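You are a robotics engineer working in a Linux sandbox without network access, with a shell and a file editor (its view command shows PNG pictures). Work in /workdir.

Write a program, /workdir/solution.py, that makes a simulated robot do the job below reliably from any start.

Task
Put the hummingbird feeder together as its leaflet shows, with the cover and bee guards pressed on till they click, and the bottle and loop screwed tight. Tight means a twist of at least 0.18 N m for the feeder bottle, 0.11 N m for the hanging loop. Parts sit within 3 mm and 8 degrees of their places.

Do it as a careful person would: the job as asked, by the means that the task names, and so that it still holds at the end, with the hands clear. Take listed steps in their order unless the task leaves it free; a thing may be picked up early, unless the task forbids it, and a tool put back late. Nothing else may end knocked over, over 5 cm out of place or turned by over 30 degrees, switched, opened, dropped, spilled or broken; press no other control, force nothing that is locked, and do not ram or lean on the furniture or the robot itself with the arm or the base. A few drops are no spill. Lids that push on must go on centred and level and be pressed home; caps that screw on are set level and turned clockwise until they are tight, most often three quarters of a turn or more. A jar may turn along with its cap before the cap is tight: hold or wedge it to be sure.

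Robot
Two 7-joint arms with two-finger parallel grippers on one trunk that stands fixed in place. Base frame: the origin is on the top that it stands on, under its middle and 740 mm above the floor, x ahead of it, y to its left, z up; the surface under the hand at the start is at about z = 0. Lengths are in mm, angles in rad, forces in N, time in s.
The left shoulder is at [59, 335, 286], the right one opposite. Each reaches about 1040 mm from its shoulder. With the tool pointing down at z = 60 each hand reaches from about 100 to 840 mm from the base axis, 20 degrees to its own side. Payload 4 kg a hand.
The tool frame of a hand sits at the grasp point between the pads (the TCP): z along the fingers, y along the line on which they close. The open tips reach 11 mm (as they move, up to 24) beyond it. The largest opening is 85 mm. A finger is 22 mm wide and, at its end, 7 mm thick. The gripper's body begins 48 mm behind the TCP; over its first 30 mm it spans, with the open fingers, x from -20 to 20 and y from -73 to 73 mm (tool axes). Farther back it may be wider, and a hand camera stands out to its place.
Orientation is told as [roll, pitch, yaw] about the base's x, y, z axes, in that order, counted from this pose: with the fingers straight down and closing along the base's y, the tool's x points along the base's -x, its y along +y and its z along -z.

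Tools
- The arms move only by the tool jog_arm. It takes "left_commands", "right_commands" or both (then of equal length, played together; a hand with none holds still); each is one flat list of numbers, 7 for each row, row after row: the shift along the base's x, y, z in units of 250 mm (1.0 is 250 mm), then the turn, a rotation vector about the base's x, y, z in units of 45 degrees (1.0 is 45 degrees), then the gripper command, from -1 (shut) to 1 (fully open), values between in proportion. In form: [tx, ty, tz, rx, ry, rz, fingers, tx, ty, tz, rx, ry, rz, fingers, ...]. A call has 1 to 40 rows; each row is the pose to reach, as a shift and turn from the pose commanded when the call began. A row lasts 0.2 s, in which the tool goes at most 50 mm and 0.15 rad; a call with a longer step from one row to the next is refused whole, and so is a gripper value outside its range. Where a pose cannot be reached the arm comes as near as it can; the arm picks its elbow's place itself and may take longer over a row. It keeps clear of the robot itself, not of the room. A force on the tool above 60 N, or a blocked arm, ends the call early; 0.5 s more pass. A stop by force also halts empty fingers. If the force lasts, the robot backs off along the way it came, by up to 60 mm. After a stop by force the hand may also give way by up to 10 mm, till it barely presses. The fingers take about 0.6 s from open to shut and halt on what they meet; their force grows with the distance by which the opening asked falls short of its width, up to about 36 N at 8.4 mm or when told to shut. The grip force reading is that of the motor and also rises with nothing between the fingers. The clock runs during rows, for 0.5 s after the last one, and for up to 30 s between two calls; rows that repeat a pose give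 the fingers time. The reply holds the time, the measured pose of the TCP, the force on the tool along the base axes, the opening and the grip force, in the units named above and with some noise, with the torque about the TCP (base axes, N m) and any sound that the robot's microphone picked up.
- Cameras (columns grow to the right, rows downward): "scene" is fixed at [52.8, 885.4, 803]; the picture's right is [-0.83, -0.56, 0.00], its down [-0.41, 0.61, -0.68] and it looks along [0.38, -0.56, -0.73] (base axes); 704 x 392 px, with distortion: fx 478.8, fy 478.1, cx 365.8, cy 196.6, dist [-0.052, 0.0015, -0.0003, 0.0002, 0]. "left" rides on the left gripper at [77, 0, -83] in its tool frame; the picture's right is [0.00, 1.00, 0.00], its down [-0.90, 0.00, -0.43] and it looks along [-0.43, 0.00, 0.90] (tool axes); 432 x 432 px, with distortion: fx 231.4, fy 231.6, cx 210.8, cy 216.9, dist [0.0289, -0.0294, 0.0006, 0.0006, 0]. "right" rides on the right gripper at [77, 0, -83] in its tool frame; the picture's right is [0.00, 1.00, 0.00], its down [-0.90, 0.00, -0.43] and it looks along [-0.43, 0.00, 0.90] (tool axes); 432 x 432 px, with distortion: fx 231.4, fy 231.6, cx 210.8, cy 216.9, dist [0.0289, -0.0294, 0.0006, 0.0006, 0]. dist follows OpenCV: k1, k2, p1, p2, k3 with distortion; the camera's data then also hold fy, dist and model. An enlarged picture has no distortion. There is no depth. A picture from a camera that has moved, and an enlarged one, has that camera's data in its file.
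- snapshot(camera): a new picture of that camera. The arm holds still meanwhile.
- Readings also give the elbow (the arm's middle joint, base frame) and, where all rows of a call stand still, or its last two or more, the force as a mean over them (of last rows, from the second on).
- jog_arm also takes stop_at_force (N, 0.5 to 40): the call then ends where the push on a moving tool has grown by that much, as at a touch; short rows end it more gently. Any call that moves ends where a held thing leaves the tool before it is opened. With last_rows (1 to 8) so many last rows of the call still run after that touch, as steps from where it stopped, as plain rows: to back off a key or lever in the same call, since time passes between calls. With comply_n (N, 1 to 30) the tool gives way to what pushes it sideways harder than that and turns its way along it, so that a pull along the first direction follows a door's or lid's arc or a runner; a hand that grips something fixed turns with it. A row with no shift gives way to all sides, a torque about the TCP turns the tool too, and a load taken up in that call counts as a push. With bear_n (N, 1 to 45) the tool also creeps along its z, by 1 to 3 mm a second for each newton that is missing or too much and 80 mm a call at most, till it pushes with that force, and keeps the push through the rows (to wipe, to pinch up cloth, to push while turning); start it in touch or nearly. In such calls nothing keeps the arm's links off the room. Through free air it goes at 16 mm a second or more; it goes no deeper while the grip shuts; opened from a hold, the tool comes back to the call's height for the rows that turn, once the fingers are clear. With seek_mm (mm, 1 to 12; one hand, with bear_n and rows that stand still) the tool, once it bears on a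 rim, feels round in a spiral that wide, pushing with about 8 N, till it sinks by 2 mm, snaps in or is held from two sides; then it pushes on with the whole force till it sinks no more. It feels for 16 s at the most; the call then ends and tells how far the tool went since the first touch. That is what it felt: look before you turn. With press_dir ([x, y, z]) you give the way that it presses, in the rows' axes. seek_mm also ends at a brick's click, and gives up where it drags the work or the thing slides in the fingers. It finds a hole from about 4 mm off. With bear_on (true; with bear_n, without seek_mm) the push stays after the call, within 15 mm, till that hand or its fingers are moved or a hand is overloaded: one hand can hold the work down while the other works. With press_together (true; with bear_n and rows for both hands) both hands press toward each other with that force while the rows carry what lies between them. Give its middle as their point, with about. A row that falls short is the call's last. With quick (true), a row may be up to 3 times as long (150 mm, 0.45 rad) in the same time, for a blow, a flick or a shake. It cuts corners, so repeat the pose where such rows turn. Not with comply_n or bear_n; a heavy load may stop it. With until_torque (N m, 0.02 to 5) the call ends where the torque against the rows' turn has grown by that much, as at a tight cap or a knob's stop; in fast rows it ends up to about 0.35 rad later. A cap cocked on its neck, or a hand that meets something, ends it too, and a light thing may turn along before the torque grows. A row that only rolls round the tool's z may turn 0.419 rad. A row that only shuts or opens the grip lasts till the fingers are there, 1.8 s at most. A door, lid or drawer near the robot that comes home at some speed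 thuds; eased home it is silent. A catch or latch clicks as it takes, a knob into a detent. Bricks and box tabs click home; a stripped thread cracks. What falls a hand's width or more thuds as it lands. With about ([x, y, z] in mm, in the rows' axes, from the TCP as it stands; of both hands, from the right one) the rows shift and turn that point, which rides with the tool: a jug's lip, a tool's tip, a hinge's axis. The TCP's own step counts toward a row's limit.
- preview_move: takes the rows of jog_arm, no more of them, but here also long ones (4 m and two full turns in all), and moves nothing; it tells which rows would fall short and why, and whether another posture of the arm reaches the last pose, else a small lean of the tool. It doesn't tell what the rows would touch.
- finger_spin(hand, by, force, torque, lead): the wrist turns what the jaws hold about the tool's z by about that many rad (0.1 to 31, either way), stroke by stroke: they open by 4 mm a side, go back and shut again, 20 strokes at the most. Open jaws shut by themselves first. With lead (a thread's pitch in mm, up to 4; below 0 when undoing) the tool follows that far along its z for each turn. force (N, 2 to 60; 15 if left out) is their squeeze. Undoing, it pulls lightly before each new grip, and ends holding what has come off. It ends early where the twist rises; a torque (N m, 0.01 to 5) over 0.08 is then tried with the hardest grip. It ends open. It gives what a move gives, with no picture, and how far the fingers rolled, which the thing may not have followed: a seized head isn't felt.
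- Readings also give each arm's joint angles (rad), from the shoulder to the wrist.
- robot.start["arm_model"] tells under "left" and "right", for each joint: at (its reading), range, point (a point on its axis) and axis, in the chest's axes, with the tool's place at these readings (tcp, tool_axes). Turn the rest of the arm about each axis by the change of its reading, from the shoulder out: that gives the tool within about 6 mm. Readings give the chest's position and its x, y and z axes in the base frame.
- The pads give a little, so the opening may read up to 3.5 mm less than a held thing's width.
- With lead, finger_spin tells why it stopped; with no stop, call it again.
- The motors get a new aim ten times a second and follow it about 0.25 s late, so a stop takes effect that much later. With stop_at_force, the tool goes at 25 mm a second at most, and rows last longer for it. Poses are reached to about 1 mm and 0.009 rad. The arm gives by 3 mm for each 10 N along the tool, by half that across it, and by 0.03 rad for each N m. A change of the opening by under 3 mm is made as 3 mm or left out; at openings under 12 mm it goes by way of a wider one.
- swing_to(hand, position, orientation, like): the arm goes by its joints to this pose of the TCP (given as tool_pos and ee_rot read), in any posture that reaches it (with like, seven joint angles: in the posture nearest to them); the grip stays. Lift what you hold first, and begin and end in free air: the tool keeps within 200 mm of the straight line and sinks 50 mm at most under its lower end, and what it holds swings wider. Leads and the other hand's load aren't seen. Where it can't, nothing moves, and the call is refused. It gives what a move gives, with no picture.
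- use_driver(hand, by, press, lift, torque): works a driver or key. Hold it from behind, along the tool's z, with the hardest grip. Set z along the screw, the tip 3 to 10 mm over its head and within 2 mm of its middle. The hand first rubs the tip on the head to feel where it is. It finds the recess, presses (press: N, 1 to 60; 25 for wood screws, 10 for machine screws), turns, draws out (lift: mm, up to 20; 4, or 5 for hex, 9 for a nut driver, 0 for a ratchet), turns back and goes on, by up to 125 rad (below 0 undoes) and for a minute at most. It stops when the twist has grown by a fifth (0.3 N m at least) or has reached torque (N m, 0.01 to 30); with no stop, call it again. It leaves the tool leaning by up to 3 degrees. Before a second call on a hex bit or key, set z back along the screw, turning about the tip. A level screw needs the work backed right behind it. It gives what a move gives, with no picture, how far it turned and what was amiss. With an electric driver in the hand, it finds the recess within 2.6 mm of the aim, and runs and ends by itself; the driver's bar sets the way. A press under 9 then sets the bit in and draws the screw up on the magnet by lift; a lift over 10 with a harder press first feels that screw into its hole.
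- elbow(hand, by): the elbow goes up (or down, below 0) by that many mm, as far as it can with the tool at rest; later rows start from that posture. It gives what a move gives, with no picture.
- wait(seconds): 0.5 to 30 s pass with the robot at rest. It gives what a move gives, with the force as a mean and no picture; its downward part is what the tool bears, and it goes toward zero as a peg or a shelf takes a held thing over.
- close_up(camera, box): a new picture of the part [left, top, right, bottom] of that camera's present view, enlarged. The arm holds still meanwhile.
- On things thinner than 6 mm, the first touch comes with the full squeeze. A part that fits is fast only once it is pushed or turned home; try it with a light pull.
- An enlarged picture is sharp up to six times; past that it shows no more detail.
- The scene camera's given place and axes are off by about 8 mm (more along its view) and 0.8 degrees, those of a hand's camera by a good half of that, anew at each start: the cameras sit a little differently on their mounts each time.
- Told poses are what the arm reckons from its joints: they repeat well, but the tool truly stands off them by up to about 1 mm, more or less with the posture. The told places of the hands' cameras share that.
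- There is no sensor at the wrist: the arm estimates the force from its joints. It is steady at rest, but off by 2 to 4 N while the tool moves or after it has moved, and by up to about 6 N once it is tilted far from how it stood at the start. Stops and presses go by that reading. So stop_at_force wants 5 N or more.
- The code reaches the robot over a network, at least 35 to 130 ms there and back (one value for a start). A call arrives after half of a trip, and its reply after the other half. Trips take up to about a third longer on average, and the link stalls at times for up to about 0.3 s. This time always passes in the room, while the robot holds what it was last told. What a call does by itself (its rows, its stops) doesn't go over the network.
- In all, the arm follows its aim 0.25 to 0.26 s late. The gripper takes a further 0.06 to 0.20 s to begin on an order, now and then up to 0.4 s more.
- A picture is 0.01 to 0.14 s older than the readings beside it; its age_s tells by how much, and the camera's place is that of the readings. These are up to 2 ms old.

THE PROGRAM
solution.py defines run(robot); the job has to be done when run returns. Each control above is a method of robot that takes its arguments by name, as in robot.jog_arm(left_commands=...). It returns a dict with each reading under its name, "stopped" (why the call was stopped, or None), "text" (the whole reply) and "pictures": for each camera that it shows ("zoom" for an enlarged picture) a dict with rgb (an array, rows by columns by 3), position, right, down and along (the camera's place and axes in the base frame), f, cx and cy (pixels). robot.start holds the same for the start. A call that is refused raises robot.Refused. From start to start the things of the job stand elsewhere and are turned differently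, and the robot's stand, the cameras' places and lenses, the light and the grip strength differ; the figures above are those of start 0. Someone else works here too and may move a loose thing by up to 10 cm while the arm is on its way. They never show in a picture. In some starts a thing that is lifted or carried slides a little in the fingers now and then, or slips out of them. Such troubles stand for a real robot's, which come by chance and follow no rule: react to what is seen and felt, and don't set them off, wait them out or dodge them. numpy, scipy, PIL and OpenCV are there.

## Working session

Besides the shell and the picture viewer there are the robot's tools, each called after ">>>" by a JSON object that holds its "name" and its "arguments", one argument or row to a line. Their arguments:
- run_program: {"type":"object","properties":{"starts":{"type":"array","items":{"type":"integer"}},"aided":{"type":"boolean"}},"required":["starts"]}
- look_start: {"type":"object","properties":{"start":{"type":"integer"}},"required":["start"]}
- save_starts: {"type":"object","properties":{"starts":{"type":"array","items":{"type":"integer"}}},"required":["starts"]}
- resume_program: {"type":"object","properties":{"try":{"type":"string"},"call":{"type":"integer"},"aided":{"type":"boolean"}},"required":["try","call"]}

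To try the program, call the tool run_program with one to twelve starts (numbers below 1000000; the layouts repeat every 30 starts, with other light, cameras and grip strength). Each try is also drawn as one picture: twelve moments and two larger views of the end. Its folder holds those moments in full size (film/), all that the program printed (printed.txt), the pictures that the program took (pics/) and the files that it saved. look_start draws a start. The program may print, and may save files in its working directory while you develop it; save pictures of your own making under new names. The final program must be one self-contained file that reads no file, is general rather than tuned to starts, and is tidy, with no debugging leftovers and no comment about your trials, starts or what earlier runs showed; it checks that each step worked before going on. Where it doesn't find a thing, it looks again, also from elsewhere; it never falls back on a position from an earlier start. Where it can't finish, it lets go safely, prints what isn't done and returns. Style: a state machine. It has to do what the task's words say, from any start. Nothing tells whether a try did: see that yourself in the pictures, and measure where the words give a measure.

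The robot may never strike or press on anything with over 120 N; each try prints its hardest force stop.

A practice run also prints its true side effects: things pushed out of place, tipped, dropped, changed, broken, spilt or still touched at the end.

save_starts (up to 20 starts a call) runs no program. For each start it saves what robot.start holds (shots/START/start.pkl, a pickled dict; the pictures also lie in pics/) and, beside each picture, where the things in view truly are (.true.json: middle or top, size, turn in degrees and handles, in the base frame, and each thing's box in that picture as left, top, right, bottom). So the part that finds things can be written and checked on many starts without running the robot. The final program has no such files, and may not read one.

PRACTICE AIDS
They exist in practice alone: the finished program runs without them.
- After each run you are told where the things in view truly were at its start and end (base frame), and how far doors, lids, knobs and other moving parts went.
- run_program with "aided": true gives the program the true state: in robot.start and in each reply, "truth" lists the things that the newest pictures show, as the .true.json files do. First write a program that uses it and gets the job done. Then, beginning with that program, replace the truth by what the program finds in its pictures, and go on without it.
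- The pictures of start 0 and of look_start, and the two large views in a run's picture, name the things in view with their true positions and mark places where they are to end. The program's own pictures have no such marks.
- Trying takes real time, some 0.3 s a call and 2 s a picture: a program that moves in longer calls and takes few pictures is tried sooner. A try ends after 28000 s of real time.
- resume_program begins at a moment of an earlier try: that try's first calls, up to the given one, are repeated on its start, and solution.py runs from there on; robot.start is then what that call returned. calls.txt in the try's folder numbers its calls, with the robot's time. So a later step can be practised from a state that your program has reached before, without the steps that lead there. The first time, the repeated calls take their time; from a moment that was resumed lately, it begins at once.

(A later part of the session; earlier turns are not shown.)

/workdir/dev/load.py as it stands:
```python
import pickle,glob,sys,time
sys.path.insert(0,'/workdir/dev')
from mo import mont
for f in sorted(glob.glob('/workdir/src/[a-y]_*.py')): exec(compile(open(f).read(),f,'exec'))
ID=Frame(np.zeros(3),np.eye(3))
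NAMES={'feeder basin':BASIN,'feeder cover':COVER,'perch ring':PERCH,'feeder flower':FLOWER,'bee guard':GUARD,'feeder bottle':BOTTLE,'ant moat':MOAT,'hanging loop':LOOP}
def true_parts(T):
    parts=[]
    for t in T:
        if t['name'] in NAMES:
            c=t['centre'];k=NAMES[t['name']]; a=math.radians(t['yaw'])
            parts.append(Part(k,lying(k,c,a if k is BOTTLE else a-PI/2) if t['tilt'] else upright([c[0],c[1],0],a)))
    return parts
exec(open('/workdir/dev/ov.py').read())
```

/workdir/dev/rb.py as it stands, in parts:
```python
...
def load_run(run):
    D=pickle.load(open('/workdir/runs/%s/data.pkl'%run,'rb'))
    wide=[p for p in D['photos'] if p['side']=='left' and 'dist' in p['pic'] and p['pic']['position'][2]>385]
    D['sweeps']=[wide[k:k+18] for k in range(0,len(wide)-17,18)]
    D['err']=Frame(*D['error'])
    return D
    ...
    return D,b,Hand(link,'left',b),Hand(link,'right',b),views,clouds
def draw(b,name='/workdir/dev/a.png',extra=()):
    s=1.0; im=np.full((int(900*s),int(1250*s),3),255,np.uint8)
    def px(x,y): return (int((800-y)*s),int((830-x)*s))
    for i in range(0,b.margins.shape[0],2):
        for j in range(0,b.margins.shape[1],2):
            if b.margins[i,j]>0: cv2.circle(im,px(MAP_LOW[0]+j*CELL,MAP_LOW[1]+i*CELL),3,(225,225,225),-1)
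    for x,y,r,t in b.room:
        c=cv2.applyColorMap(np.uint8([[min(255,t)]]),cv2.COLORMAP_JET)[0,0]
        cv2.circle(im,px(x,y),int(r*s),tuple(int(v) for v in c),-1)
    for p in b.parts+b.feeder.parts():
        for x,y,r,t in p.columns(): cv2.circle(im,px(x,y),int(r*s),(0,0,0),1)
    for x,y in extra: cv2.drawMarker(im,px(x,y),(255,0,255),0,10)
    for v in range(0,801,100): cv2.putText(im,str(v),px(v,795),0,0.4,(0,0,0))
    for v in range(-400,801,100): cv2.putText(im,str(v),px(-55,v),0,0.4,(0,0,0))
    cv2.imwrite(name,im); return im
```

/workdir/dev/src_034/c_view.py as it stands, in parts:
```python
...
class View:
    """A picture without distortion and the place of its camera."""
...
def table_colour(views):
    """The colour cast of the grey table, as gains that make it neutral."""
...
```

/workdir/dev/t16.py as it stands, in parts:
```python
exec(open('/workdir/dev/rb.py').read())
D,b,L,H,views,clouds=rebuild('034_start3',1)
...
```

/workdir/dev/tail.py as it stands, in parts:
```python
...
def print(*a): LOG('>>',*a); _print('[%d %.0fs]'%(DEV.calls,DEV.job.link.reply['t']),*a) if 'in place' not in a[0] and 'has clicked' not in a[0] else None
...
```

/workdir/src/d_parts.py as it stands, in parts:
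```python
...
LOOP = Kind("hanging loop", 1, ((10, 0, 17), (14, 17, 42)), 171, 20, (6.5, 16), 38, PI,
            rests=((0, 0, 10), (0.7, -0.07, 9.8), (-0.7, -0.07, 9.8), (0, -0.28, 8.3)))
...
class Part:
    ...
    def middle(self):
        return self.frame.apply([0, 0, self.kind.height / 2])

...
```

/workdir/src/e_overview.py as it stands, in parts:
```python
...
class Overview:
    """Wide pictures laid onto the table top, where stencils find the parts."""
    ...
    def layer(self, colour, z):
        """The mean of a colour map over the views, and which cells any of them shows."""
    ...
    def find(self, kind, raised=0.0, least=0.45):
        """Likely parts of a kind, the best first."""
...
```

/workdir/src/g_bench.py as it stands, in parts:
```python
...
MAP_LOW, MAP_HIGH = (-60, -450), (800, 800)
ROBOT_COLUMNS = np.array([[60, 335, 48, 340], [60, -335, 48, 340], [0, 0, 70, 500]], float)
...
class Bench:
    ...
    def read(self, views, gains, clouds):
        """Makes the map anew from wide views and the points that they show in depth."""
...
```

```bash
cd /workdir; for s in 2 5 7; do echo "--- $s"; sed -n '/== FETCH hanging loop/,$p' runs/038_start$s/log.txt | sed -n '18,/== MOUNT/p' | grep -v "fit #\|map \|preview\|elb\|CHOOSE\|RECOVER" | awk '!/  #/ || (/ jog 3 / && !/ g 4[34]/) || /STOP/' | sed 's/ J \[.*\]//' | grep -v "g 8[45]" | cut -c1-150 | head -48; done
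```

```text
--- 2
   reached left [320.7  12.   28.9] twist -1.73 lean -0 cost 0.3
  #483 t684 l jog 13 st6 [320.1, 12.5, 24.8] F [0.2, 1.1, -0.2] g 27.6 STOP13
     foot [342.   24.6   9. ]
== FETCH hanging loop real 1194
   reached left [310.    6.1  26.6] twist -4.85 lean -45 cost 0.0
   located hanging loop [319.7  13.6   8.3] yaw -147 up -0.3 T [319.0, 14.0, 8.0] d=[-0.7  0.4 -0.3] yaw -59.0 tilt 105 z [-10.0, 26.0]
   reached left [306.6   5.1  26.6] twist -4.79 lean -45 cost 0.0
  #494 t706 l jog 3  [305.0, 4.7, 29.2] F [-3.4, 0.7, 4.1] g 6.0
>> fetch: the fingers did not get a good hold of the hanging loop
== FETCH hanging loop real 1221
   reached left [306.6   5.1  26.6] twist -4.79 lean -45 cost 0.0
   located hanging loop [317.   36.8   8.3] yaw -142 up -0.3 T [317.0, 37.0, 8.0] d=[-0.   0.2 -0.3] yaw 127.0 tilt 105 z [-10.0, 26.0]
   reached left [304.7  27.1  26.6] twist -4.73 lean -45 cost 0.0
   located hanging loop [317.1  37.    8.3] yaw -142 up -0.3 T [317.0, 37.0, 8.0] d=[-0.1  0.  -0.3] yaw 127.0 tilt 105 z [-10.0, 26.0]
   reached left [304.8  27.3  26.6] twist -4.73 lean -45 cost 0.0
  #507 t729 l jog 3  [304.5, 26.8, 26.2] F [-1.7, 1.8, 0.0] g 27.2
   reached left [345.   -4.8  34.4] twist -1.23 lean 61 cost 0.2
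  #511 t744 l jog 13 st6 [343.9, -4.1, 32.1] F [-1.2, 1.7, 0.8] g 27.2 STOP13
     foot [355.4  14.4   0.9]
== FETCH hanging loop real 1273
   reached left [355.4  14.4  30.8] twist -2.85 lean -0 cost 0.0
   located hanging loop [356.5  13.6  21. ] yaw 71 up 1.0 T [356.0, 14.0, 21.0] d=[-0.5  0.4  0. ] yaw -18.0 tilt 0 z [0.0, 43.0]
  #519 t752 l jog 3  [355.5, 14.1, 94.4] F [-1.2, 1.0, -0.3] g 38.0
   reached left [356.5  13.6  30.8] twist -2.65 lean -0 cost 0.0
  #522 t758 l jog 3  [356.1, 14.6, 30.3] F [0.4, 1.1, -0.3] g 20.0
== MOUNT hanging loop real 1283
--- 5
== FETCH hanging loop real 1122
   reached left [341.9   5.5  26.6] twist -4.90 lean -45 cost 0.0
   located hanging loop [352.6  13.5   8.3] yaw -148 up -0.3 T [352.0, 13.0, 8.0] d=[-0.6 -0.5 -0.3] yaw -60.0 tilt 105 z [-10.0, 26.0]
   reached left [339.3   5.2  26.6] twist -4.86 lean -45 cost 0.0
  #480 t688 l jog 3  [338.0, 4.4, 27.3] F [-1.5, 0.7, 2.6] g 6.1
>> fetch: the fingers did not get a good hold of the hanging loop
== FETCH hanging loop real 1149
   reached left [339.3   5.2  26.6] twist -4.86 lean -45 cost 0.0
   located hanging loop [339.3  22.8  10. ] yaw -153 up 0.0 T [356.0, 32.0, 8.0] d=[16.7  9.2 -2. ] yaw 128.0 tilt 105 z [-10.0, 26.0]
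   reached left [325.1  15.7  26.6] twist -4.95 lean -45 cost 0.0
   located hanging loop [337.1  24.9  10. ] yaw -161 up 0.0 T [356.0, 32.0, 8.0] d=[18.9  7.1 -2. ] yaw 128.0 tilt 105 z [-10.0, 26.0]
   reached left [326.4  21.1  28.1] twist -5.09 lean -30 cost 2.6
   located hanging loop [357.   31.9   8.3] yaw -145 up -0.3 T [356.0, 32.0, 8.0] d=[-1.   0.1 -0.3] yaw 128.0 tilt 105 z [-10.0, 26.0]
   reached left [344.1  22.9  26.6] twist -4.85 lean -45 cost 2.0
   located hanging loop [356.7  31.5   8.3] yaw -144 up -0.3 T [356.0, 32.0, 8.0] d=[-0.7  0.5 -0.3] yaw 128.0 tilt 105 z [-10.0, 26.0]
   reached left [344.   22.3  26.6] twist -4.83 lean -45 cost 0.0
  #499 t726 l jog 3  [343.7, 21.9, 26.3] F [0.0, 1.8, -0.6] g 6.1
>> fetch: the fingers did not get a good hold of the hanging loop
== FETCH hanging loop real 1206
   reached left [344.   22.3  26.6] twist -4.83 lean -45 cost 0.0
>> fetch: the hanging loop is not where it was
== SURVEY hanging loop real 1213
== FETCH hanging loop real 1308
   reached left [347.3  52.2  26.6] twist -4.68 lean -45 cost 0.0
   located hanging loop [356.9  61.6   9.8] yaw -134 up -0.1 T [357.0, 63.0, 10.0] d=[0.1 1.4 0.2] yaw 133.0 tilt 94 z [-8.0, 27.0]
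   reached left [345.9  50.1  26.6] twist -4.70 lean -45 cost 0.0
  #551 t822 l jog 3  [345.5, 50.0, 27.0] F [2.3, 0.2, 0.3] g 18.2
   reached left [399.7  28.1  38.5] twist -4.68 lean 49 cost 0.3
  #556 t833 l jog 13 st6 [399.5, 28.3, 39.8] F [2.2, 0.2, 0.5] g 17.9 STOP12
     foot [388.5  14.3   4.4]
== FETCH hanging loop real 1361
   reached left [388.5  14.3  30.8] twist -5.52 lean -0 cost 0.0
   located hanging loop [391.5  19.2  21. ] yaw -69 up 1.0 T [391.0, 19.0, 21.0] d=[-0.5 -0.2  0. ] yaw -159.0 tilt 0 z [0.0, 43.0]
   reached left [391.5  19.2  30.8] twist -5.16 lean -0 cost 2.0
   located hanging loop [391.5  19.4  21. ] yaw -69 up 1.0 T [391.0, 19.0, 21.0] d=[-0.5 -0.4  0. ] yaw -159.0 tilt 0 z [0.0, 43.0]
   reached left [391.5  19.4  30.8] twist -5.17 lean -0 cost 0.0
  #570 t848 l jog 3  [391.2, 18.7, 30.7] F [0.5, -0.3, -1.1] g 20.1
== MOUNT hanging loop real 1371
--- 7
== FETCH hanging loop real 1152
   reached left [356.6 334.2  26.6] twist -1.58 lean -45 cost 0.0
   located hanging loop [355.2 324.5   8.3] yaw 85 up -0.3 T [356.0, 323.0, 8.0] d=[ 0.8 -1.5 -0.3] yaw 179.0 tilt 105 z [-10.0, 26.0]
   reached left [356.5 340.1  26.6] twist -1.68 lean -45 cost 0.0
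  #475 t665 l jog 3  [357.0, 340.5, 26.7] F [0.9, -0.4, 2.0] g 6.1
>> fetch: the fingers did not get a good hold of the hanging loop
== FETCH hanging loop real 1174
   reached left [356.5 340.1  26.6] twist -1.68 lean -45 cost 0.0
   located hanging loop [372.5 317.2  10. ] yaw 98 up 0.0 T [376.0, 296.0, 10.0] d=[  3.5 -21.2   0. ] yaw -179.0 tilt 90 z [-7.0, 26.0]
   reached left [370.2 332.9  26.6] twist -1.43 lean -45 cost 2.0
>> fetch: the hanging loop is not where it was
== SURVEY hanging loop real 1192
== FETCH hanging loop real 1268
   reached left [375.7 309.8  26.6] twist -1.61 lean -45 cost 0.0
   located hanging loop [374. 313.  10.] yaw 95 up 0.0 T [376.0, 296.0, 10.0] d=[  2. -17.   0.] yaw -179.0 tilt 90 z [-7.0, 26.0]
   reached left [372.7 328.8  26.6] twist -1.49 lean -45 cost 0.0
   located hanging loop [372.  314.1  10. ] yaw 99 up 0.0 T [376.0, 296.0, 10.0] d=[  4.  -18.1   0. ] yaw -179.0 tilt 90 z [-7.0, 26.0]
   reached left [369.4 329.9  26.6] twist -1.41 lean -45 cost 0.0
  #531 t759 l jog 3  [371.1, 330.0, 26.7] F [0.9, 2.6, 2.6] g 0.0
>> fetch: the fingers did not get a good hold of the hanging loop
== FETCH hanging loop real 1317
   reached left [369.4 329.9  26.6] twist -1.41 lean -45 cost 0.0
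>> fetch: the hanging loop is not where it was
== SURVEY hanging loop real 1324
== FETCH hanging loop real 1378
   reached left [386.2 282.8  25.8] twist -3.21 lean -0 cost 4.0
   located hanging loop [387.7 281.9   8.3] yaw 172 up -0.3 T [388.0, 283.0, 8.0] d=[ 0.3  1.1 -0.3] yaw -102.0 tilt 105 z [-10.0, 26.0]
   reached left [384.1 282.5  25.8] twist -3.14 lean -0 cost 4.0
  #581 t836 l jog 3  [385.0, 282.6, 26.2] F [0.1, 0.3, 1.4] g 27.4
   reached left [419.1 300.5  31.1] twist -5.15 lean -16 cost 0.2
  #585 t850 l jog 13 st6 [419.9, 300.9, 27.2] F [0.9, -1.8, 0.8] g 27.4 STOP13
     foot [409.7 283.9   9. ]
== FETCH hanging loop real 1434
   reached left [428.2 315.9  26.6] twist -2.06 lean -45 cost 0.0
   located hanging loop [421.1 300.1   9.8] yaw 54 up -0.1 T [422.0, 305.0, 8.0] d=[ 0.9  4.9 -1.8] yaw 148.0 tilt 105 z [-10.0, 26.0]
   reached left [429.  311.2  27.5] twist -2.14 lean -38 cost 0.3
  #596 t873 l jog 3  [429.8, 311.4, 27.8] F [-1.1, 0.3, 3.1] g 27.4
   reached left [458.4 300.2  36.3] twist -1.15 lean 57 cost 0.1
     foot [451.7 318.2  -1.8]
== FETCH hanging loop real 1474
   reached left [451.7 318.2  30.8] twist -2.06 lean -0 cost 0.0
   located hanging loop [453.4 315.6  21. ] yaw 123 up 1.0 T [454.0, 316.0, 21.0] d=[0.6 0.4 0. ] yaw -147.0 tilt 0 z [0.0, 43.0]
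   reached left [453.4 315.6  30.8] twist -2.53 lean -0 cost 2.0
   located hanging loop [453.1 315.8  21. ] yaw 123 up 1.0 T [454.0, 316.0, 21.0] d=[0.9 0.2 0. ] yaw -147.0 tilt 0 z [0.0, 43.0]
   reached left [453.1 315.8  30.8] twist -2.53 lean -0 cost 0.0
  #616 t915 l jog 3  [454.1, 315.8, 30.9] F [0.2, -0.4, 0.4] g 20.1
== MOUNT hanging loop real 1505
```

```bash
cd /workdir; f(){ grep -v "fit #\|map [fbcpa]\|preview\|elb\|CHOOSE\|RECOVER" | sed 's/ J \[.*\]//' | grep -v "g 8[45]" | cut -c1-160; }; echo 8; sed -n '/#69[3-7] /,/#828/p' runs/038_start8/log.txt | f | head -40; echo 14; grep "site" runs/038_start14/log.txt; sed -n '/== FETCH hanging loop/,$p' runs/038_start14/log.txt | f | head -12; echo 6;  sed -n '/#53[0-9] /,/#545/p' runs/038_start6/log.txt | f | tail -9
```

```text
8
  #693 t1100 l jog 2  [371.7, 78.1, 72.4] F [0.1, 0.3, -1.3] g 38.5
  #694 t1104 l jog 14 st8 [372.1, 77.7, 29.9] F [0.5, 1.7, 0.0] g 38.5
  #695 t1105 l jog 3  [372.1, 77.8, 29.9] F [0.2, 1.8, 0.4] g 20.0
== MOUNT hanging loop real 1687
  #697 t1108 l jog 24  [417.1, 61.4, 228.8] F [-0.4, -0.3, -0.5] g 0.0 heard: thud stopped in row 11 (left hand): the held thing left the tool; the commanded po
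>> mount: the hanging loop has slipped out of the fingers
  #698 t1109 l jog 2  [417.2, 61.5, 228.7] F [-0.3, 0.3, -0.4] g 0.0
  #699 t1110 l jog 3  [417.2, 61.5, 228.7] F [-0.1, -0.2, -0.6] g 14.0
  #700 t1112 l jog 3  [416.9, 61.2, 299.2] F [1.3, 0.8, 0.3] g 14.0
== SURVEY hanging loop real 1693
   map hanging loop [474. 198.  10.] lying 96
== FETCH hanging loop real 1749
  #739 t1172 l jog 25  [474.2, 197.9, 105.7] F [0.4, 0.0, -0.6] g 44.5
   reached left [474. 198. 106.] twist -3.62 lean -0 cost 12.0
   located hanging loop [474.5 199.2   9.8] yaw 89 up -0.1 T [475.0, 200.0, 10.0] d=[0.5 0.8 0.2] yaw -3.0 tilt 94 z [-8.0, 27.0]
>> fetch: the left hand finds no clear pose within reach
== FETCH hanging loop real 1772
  #742 t1179 l jog 2  [475.5, 199.8, 106.0] F [0.2, -0.3, -0.7] g 44.5
   reached left [474.5 199.2 105.8] twist -3.62 lean -0 cost 12.0
   located hanging loop [474.4 199.4   9.8] yaw 89 up -0.1 T [475.0, 200.0, 10.0] d=[0.6 0.6 0.2] yaw -3.0 tilt 94 z [-8.0, 27.0]
>> fetch: the left hand finds no clear pose within reach
== SURVEY hanging loop real 1783
   map hanging loop [ 368. -176.   10.] lying 72
== FETCH hanging loop real 1847
  #783 t1253 l jog 38  [368.8, -175.0, 106.0] F [-0.1, 1.0, -0.4] g 44.5
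   reached left [ 368. -176.  106.] twist -2.90 lean -0 cost 12.0
>> fetch: the hanging loop is not where it was
== SURVEY hanging loop real 1875
== FETCH hanging loop real 1938
  #823 t1321 l jog 24  [474.4, 198.1, 105.5] F [-0.5, -0.3, -0.8] g 43.7
   reached left [474. 198. 106.] twist -3.62 lean -0 cost 12.0
   located hanging loop [474.4 199.1   9.8] yaw 89 up -0.1 T [475.0, 200.0, 10.0] d=[0.6 0.9 0.2] yaw -3.0 tilt 94 z [-8.0, 27.0]
>> fetch: the left hand finds no clear pose within reach
== FETCH hanging loop real 1963
  #826 t1328 l jog 2  [475.1, 199.0, 106.1] F [-0.3, -0.7, -0.8] g 43.9
   reached left [474.4 199.1 105.8] twist -3.62 lean -0 cost 12.0
   located hanging loop [474.6 199.2   9.8] yaw 89 up -0.1 T [475.0, 200.0, 10.0] d=[0.4 0.8 0.2] yaw -3.0 tilt 94 z [-8.0, 27.0]
>> fetch: the left hand finds no clear pose within reach
== SURVEY hanging loop real 1975
14
   site [388.  78.   0.] ['flower', 'bee guard']
== FETCH hanging loop real 1293
>> fetch: the left hand finds no clear pose within reach
== FETCH hanging loop real 1294
>> fetch: the left hand finds no clear pose within reach
== SURVEY hanging loop real 1296
   map hanging loop [ 414. -440.   10.] lying -108
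== FETCH hanging loop real 1352
>> fetch: the left hand finds no clear pose within reach
== FETCH hanging loop real 1354
>> fetch: the left hand finds no clear pose within reach
== SURVEY hanging loop real 1354
   map hanging loop [ 414. -440.   10.] lying -108
6
  #538 t777 l jog 14 st8 [434.9, 464.7, 26.8] F [3.3, -0.2, -0.5] g 44.1
  #539 t778 l jog 3  [434.5, 465.1, 26.6] F [3.0, -0.7, -1.4] g 27.6
  #541 t787 l jog 30  [467.3, 453.2, 81.3] F [2.8, -0.7, -1.7] g 27.6
   reached left [468.  452.   33.8] twist -5.01 lean 61 cost 0.1
  #543 t791 l jog 2  [467.7, 452.7, 52.5] F [2.7, -0.9, -1.9] g 27.6
  #544 t794 l jog 13 st6 [467.4, 452.4, 31.6] F [3.1, -0.6, -0.8] g 0.0 STOP13
     foot [467.6 429.8   0.9]
>> fetch: the hanging loop has slipped out of the fingers
  #545 t795 l jog 2  [467.4, 452.4, 31.8] F [3.1, -0.5, -0.8] g 0.0
```

```bash
cd /workdir; grep "map hang" runs/038_start14/log.txt | uniq -c; cat > dev/t17.py <<'E'
exec(open('/workdir/dev/rb.py').read())
_s=sorted
def sorted(x,**k):
    r=_s(x,**k)
    if r and isinstance(r[0],tuple) and SHOW: print([(round(float(s),2),p.middle[:2].round().tolist(),bool(p.stands)) for s,p in r[:5]])
    return r
SHOW=False
for run,k in [('038_start14',0),('038_start14',2),('038_start8',2)]:
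    D=load_run(run); views=[View(p['pic'],D['err']) for p in D['sweeps'][k]]
    ov=Overview(views,table_colour(views),MAP_LOW,MAP_HIGH,ROBOT_COLUMNS[:1])
    SHOW=True; ov.find(LOOP); SHOW=False
    if k==0:
        im=np.clip(ov.layer('value',10)[0],0,255).astype(np.uint8); bl=(ov.layer('black',10)[0]*255).astype(np.uint8)
        cv2.imwrite('dev/a.png',np.vstack([im.T[::-1,::-1],bl.T[::-1,::-1]]))
E
python3 dev/t17.py
```

```text
      1    map hanging loop [ 412. -440.   10.] lying -108
      1    map hanging loop [448. -26.  10.] lying -108
      1    map hanging loop [ 416. -440.   10.] lying -108
      2    map hanging loop [ 414. -440.   10.] lying -108
      1    map hanging loop [ 416. -440.   10.] lying -108
      1    map hanging loop [ 414. -440.   10.] lying -108
      1    map hanging loop [ 416. -440.   10.] lying -108
      3    map hanging loop [ 414. -440.   10.] lying -108
[(1.11, [448.0, -26.0], False), (1.1, [416.0, -440.0], False), (0.63, [546.0, 276.0], False), (0.54, [446.0, -4.0], False), (0.54, [414.0, -434.0], True)]
[(1.09, [414.0, -440.0], False), (0.9, [446.0, -26.0], False), (0.56, [424.0, -420.0], False), (0.54, [414.0, -432.0], True), (0.53, [444.0, -48.0], False)]
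[(1.07, [434.0, -14.0], False), (0.8, [370.0, -176.0], False), (0.78, [684.0, -294.0], False), (0.75, [420.0, -276.0], False), (0.66, [416.0, -282.0], True)]
```

View /workdir/dev/a.png

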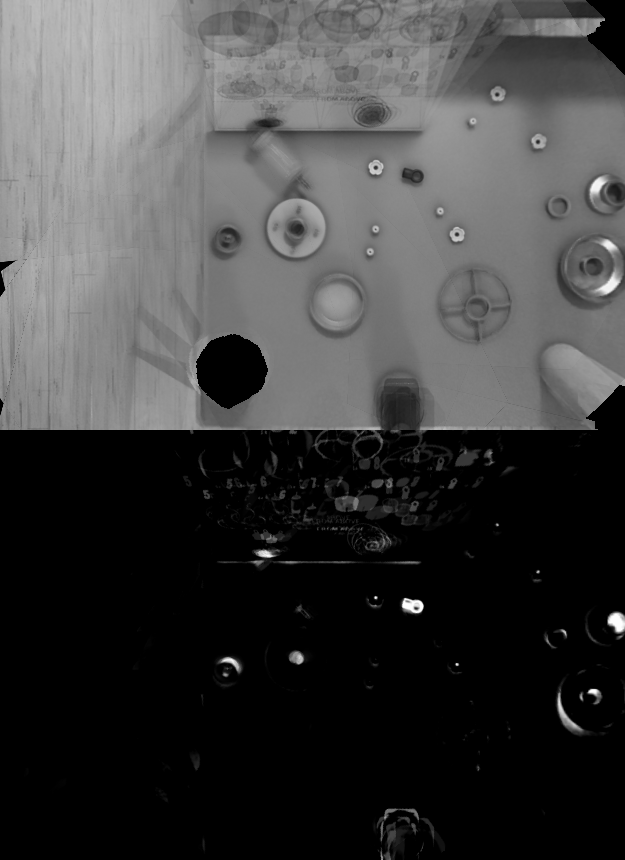

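```bash
cd /workdir; f(){ grep -v "fit #\|map [fbcpah]\|elb\|CHOOSE\|RECOVER" | grep -v "g 8[45]" | cut -c1-$1; }; echo 8; grep "site" runs/038_start8/log.txt; grep -B4 ">> mount: the left" runs/038_start8/log.txt | f 170| tail -22;  echo 13;  sed -n '/#35[2-9] /,/#372/p' runs/038_start13/log.txt | f 190 | head -24
```

```text
8
   site [524.  70.   0.] ['flower']
  #423 t632 l jog 14 st8 [340.5, 510.7, 29.8] F [0.2, 0.2, 1.1] g 30.7 J [-0.5  0.6  0.2  2.2 -0.2  0.3  0.6]
  #424 t633 l jog 3  [340.6, 510.7, 29.8] F [0.2, 0.1, 1.0] g 14.8 J [-0.5  0.6  0.2  2.2 -0.2  0.3  0.6]
== MOUNT bee guard real 1026
>> mount: the left hand finds no clear pose within reach
--
  #437 t646 l jog 2  [341.2, 510.2, 71.7] F [0.1, 1.4, 1.4] g 30.7 J [-0.4  0.5  0.2  2.2 -0.2  0.5  0.5]
  #438 t649 l jog 14 st8 [341.2, 509.9, 29.6] F [1.0, -0.4, 1.2] g 30.7 J [-0.5  0.6  0.2  2.2 -0.2  0.3  0.6]
  #439 t651 l jog 3  [341.2, 509.9, 29.6] F [0.9, -0.4, 1.4] g 14.8 J [-0.5  0.6  0.2  2.2 -0.2  0.3  0.6]
== MOUNT bee guard real 1046
>> mount: the left hand finds no clear pose within reach
--
  #490 t731 l jog 2  [341.2, 510.0, 71.5] F [1.0, -0.2, 0.1] g 31.2 J [-0.7  0.5 -0.2  2.2  0.2  0.5 -0.1]
  #491 t735 l jog 14 st8 [341.3, 510.6, 29.8] F [1.4, 0.4, 1.9] g 31.2 J [-0.7  0.6 -0.1  2.2  0.2  0.3 -0.2]
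  #492 t736 l jog 3  [341.4, 510.6, 30.0] F [1.3, 0.4, 1.8] g 14.8 J [-0.7  0.6 -0.1  2.2  0.2  0.3 -0.2]
== MOUNT bee guard real 1160
>> mount: the left hand finds no clear pose within reach
--
  #505 t749 l jog 2  [340.5, 510.5, 71.5] F [0.0, 0.4, 1.0] g 30.7 J [-0.7  0.5 -0.2  2.2  0.2  0.5 -0.1]
  #506 t752 l jog 14 st8 [340.7, 510.5, 29.3] F [0.6, -0.3, 0.3] g 30.7 J [-0.7  0.6 -0.1  2.2  0.2  0.3 -0.1]
  #507 t754 l jog 3  [340.8, 510.6, 29.6] F [0.7, -0.4, 0.5] g 14.8 J [-0.7  0.6 -0.1  2.2  0.2  0.3 -0.1]
== MOUNT bee guard real 1180
>> mount: the left hand finds no clear pose within reach
13
  #352 t486 l jog 14 st8 [393.8, 527.3, 27.7] F [-1.8, 1.5, -0.5] g 81.9 J [-1.2  0.8 -0.6  2.3 -1.1 -0.1 -1.1]
  #353 t488 l jog 3  [393.9, 527.6, 27.9] F [-2.0, 1.5, -0.9] g 55.7 J [-1.2  0.8 -0.6  2.3 -1.1 -0.1 -1.1]
  #355 t497 l jog 38  [451.6, 510.1, 123.9] F [-0.2, 2.4, 0.5] g 55.7 J [-0.8  1.   0.4  1.7  2.  -1.7 -0.3]
   reached left [451.8 509.9  77.3] twist -4.62 lean 67 cost 0.1
  #356 t498 l jog 2  [451.3, 508.9, 96.2] F [2.1, 1.5, 0.4] g 55.7 J [-0.8  1.1  0.4  1.7  2.  -1.7 -0.2]
  #357 t502 l jog 14 st6 [451.6, 509.3, 74.6] F [2.4, 1.2, 1.6] g 55.7 J [-0.8  1.1  0.4  1.7  2.  -1.7 -0.2] STOP14
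     foot [452.  509.7   0.4]
  #358 t503 l jog 2  [451.6, 509.3, 74.6] F [2.3, 1.2, 1.8] g 55.7 J [-0.8  1.1  0.4  1.7  2.  -1.7 -0.2]
  #359 t504 l jog 3  [451.6, 509.3, 74.6] F [2.7, 1.3, 1.1] g 81.9 J [-0.8  1.1  0.4  1.7  2.  -1.7 -0.2]
  #360 t506 l jog 2  [451.5, 509.3, 120.4] F [1.3, 2.5, 0.4] g 81.9 J [-0.8  1.   0.4  1.7  2.  -1.7 -0.3]
== FETCH bottle real 851
  #361 t509 l jog 14  [423.1, 496.1, 420.1] F [-1.9, -0.4, -0.5] g 81.9 J [ 0.   0.2  0.6  1.3  3.  -1.7 -1.5]
  #362 REFUSED swing_to it found no way there; nothing moved
>> fetch: it found no way there; nothing moved
== FETCH bottle real 854
  #363 t510 l jog 1  [422.9, 496.1, 419.8] F [-1.7, -0.3, -0.5] g 81.9 J [ 0.   0.2  0.6  1.3  3.  -1.7 -1.5]
  #364 REFUSED swing_to it found no way there; nothing moved
>> fetch: it found no way there; nothing moved
== FETCH bottle real 855
  #365 t511 l jog 1  [422.9, 496.1, 419.9] F [-1.7, -0.2, -0.4] g 81.9 J [ 0.   0.2  0.6  1.3  3.  -1.7 -1.5]
  #366 REFUSED swing_to it found no way there; nothing moved
>> fetch: it found no way there; nothing moved
== FETCH bottle real 857
  #367 t512 l jog 1  [422.9, 496.1, 419.8] F [-1.7, -0.5, -0.3] g 81.9 J [ 0.   0.2  0.6  1.3  3.  -1.7 -1.5]
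```

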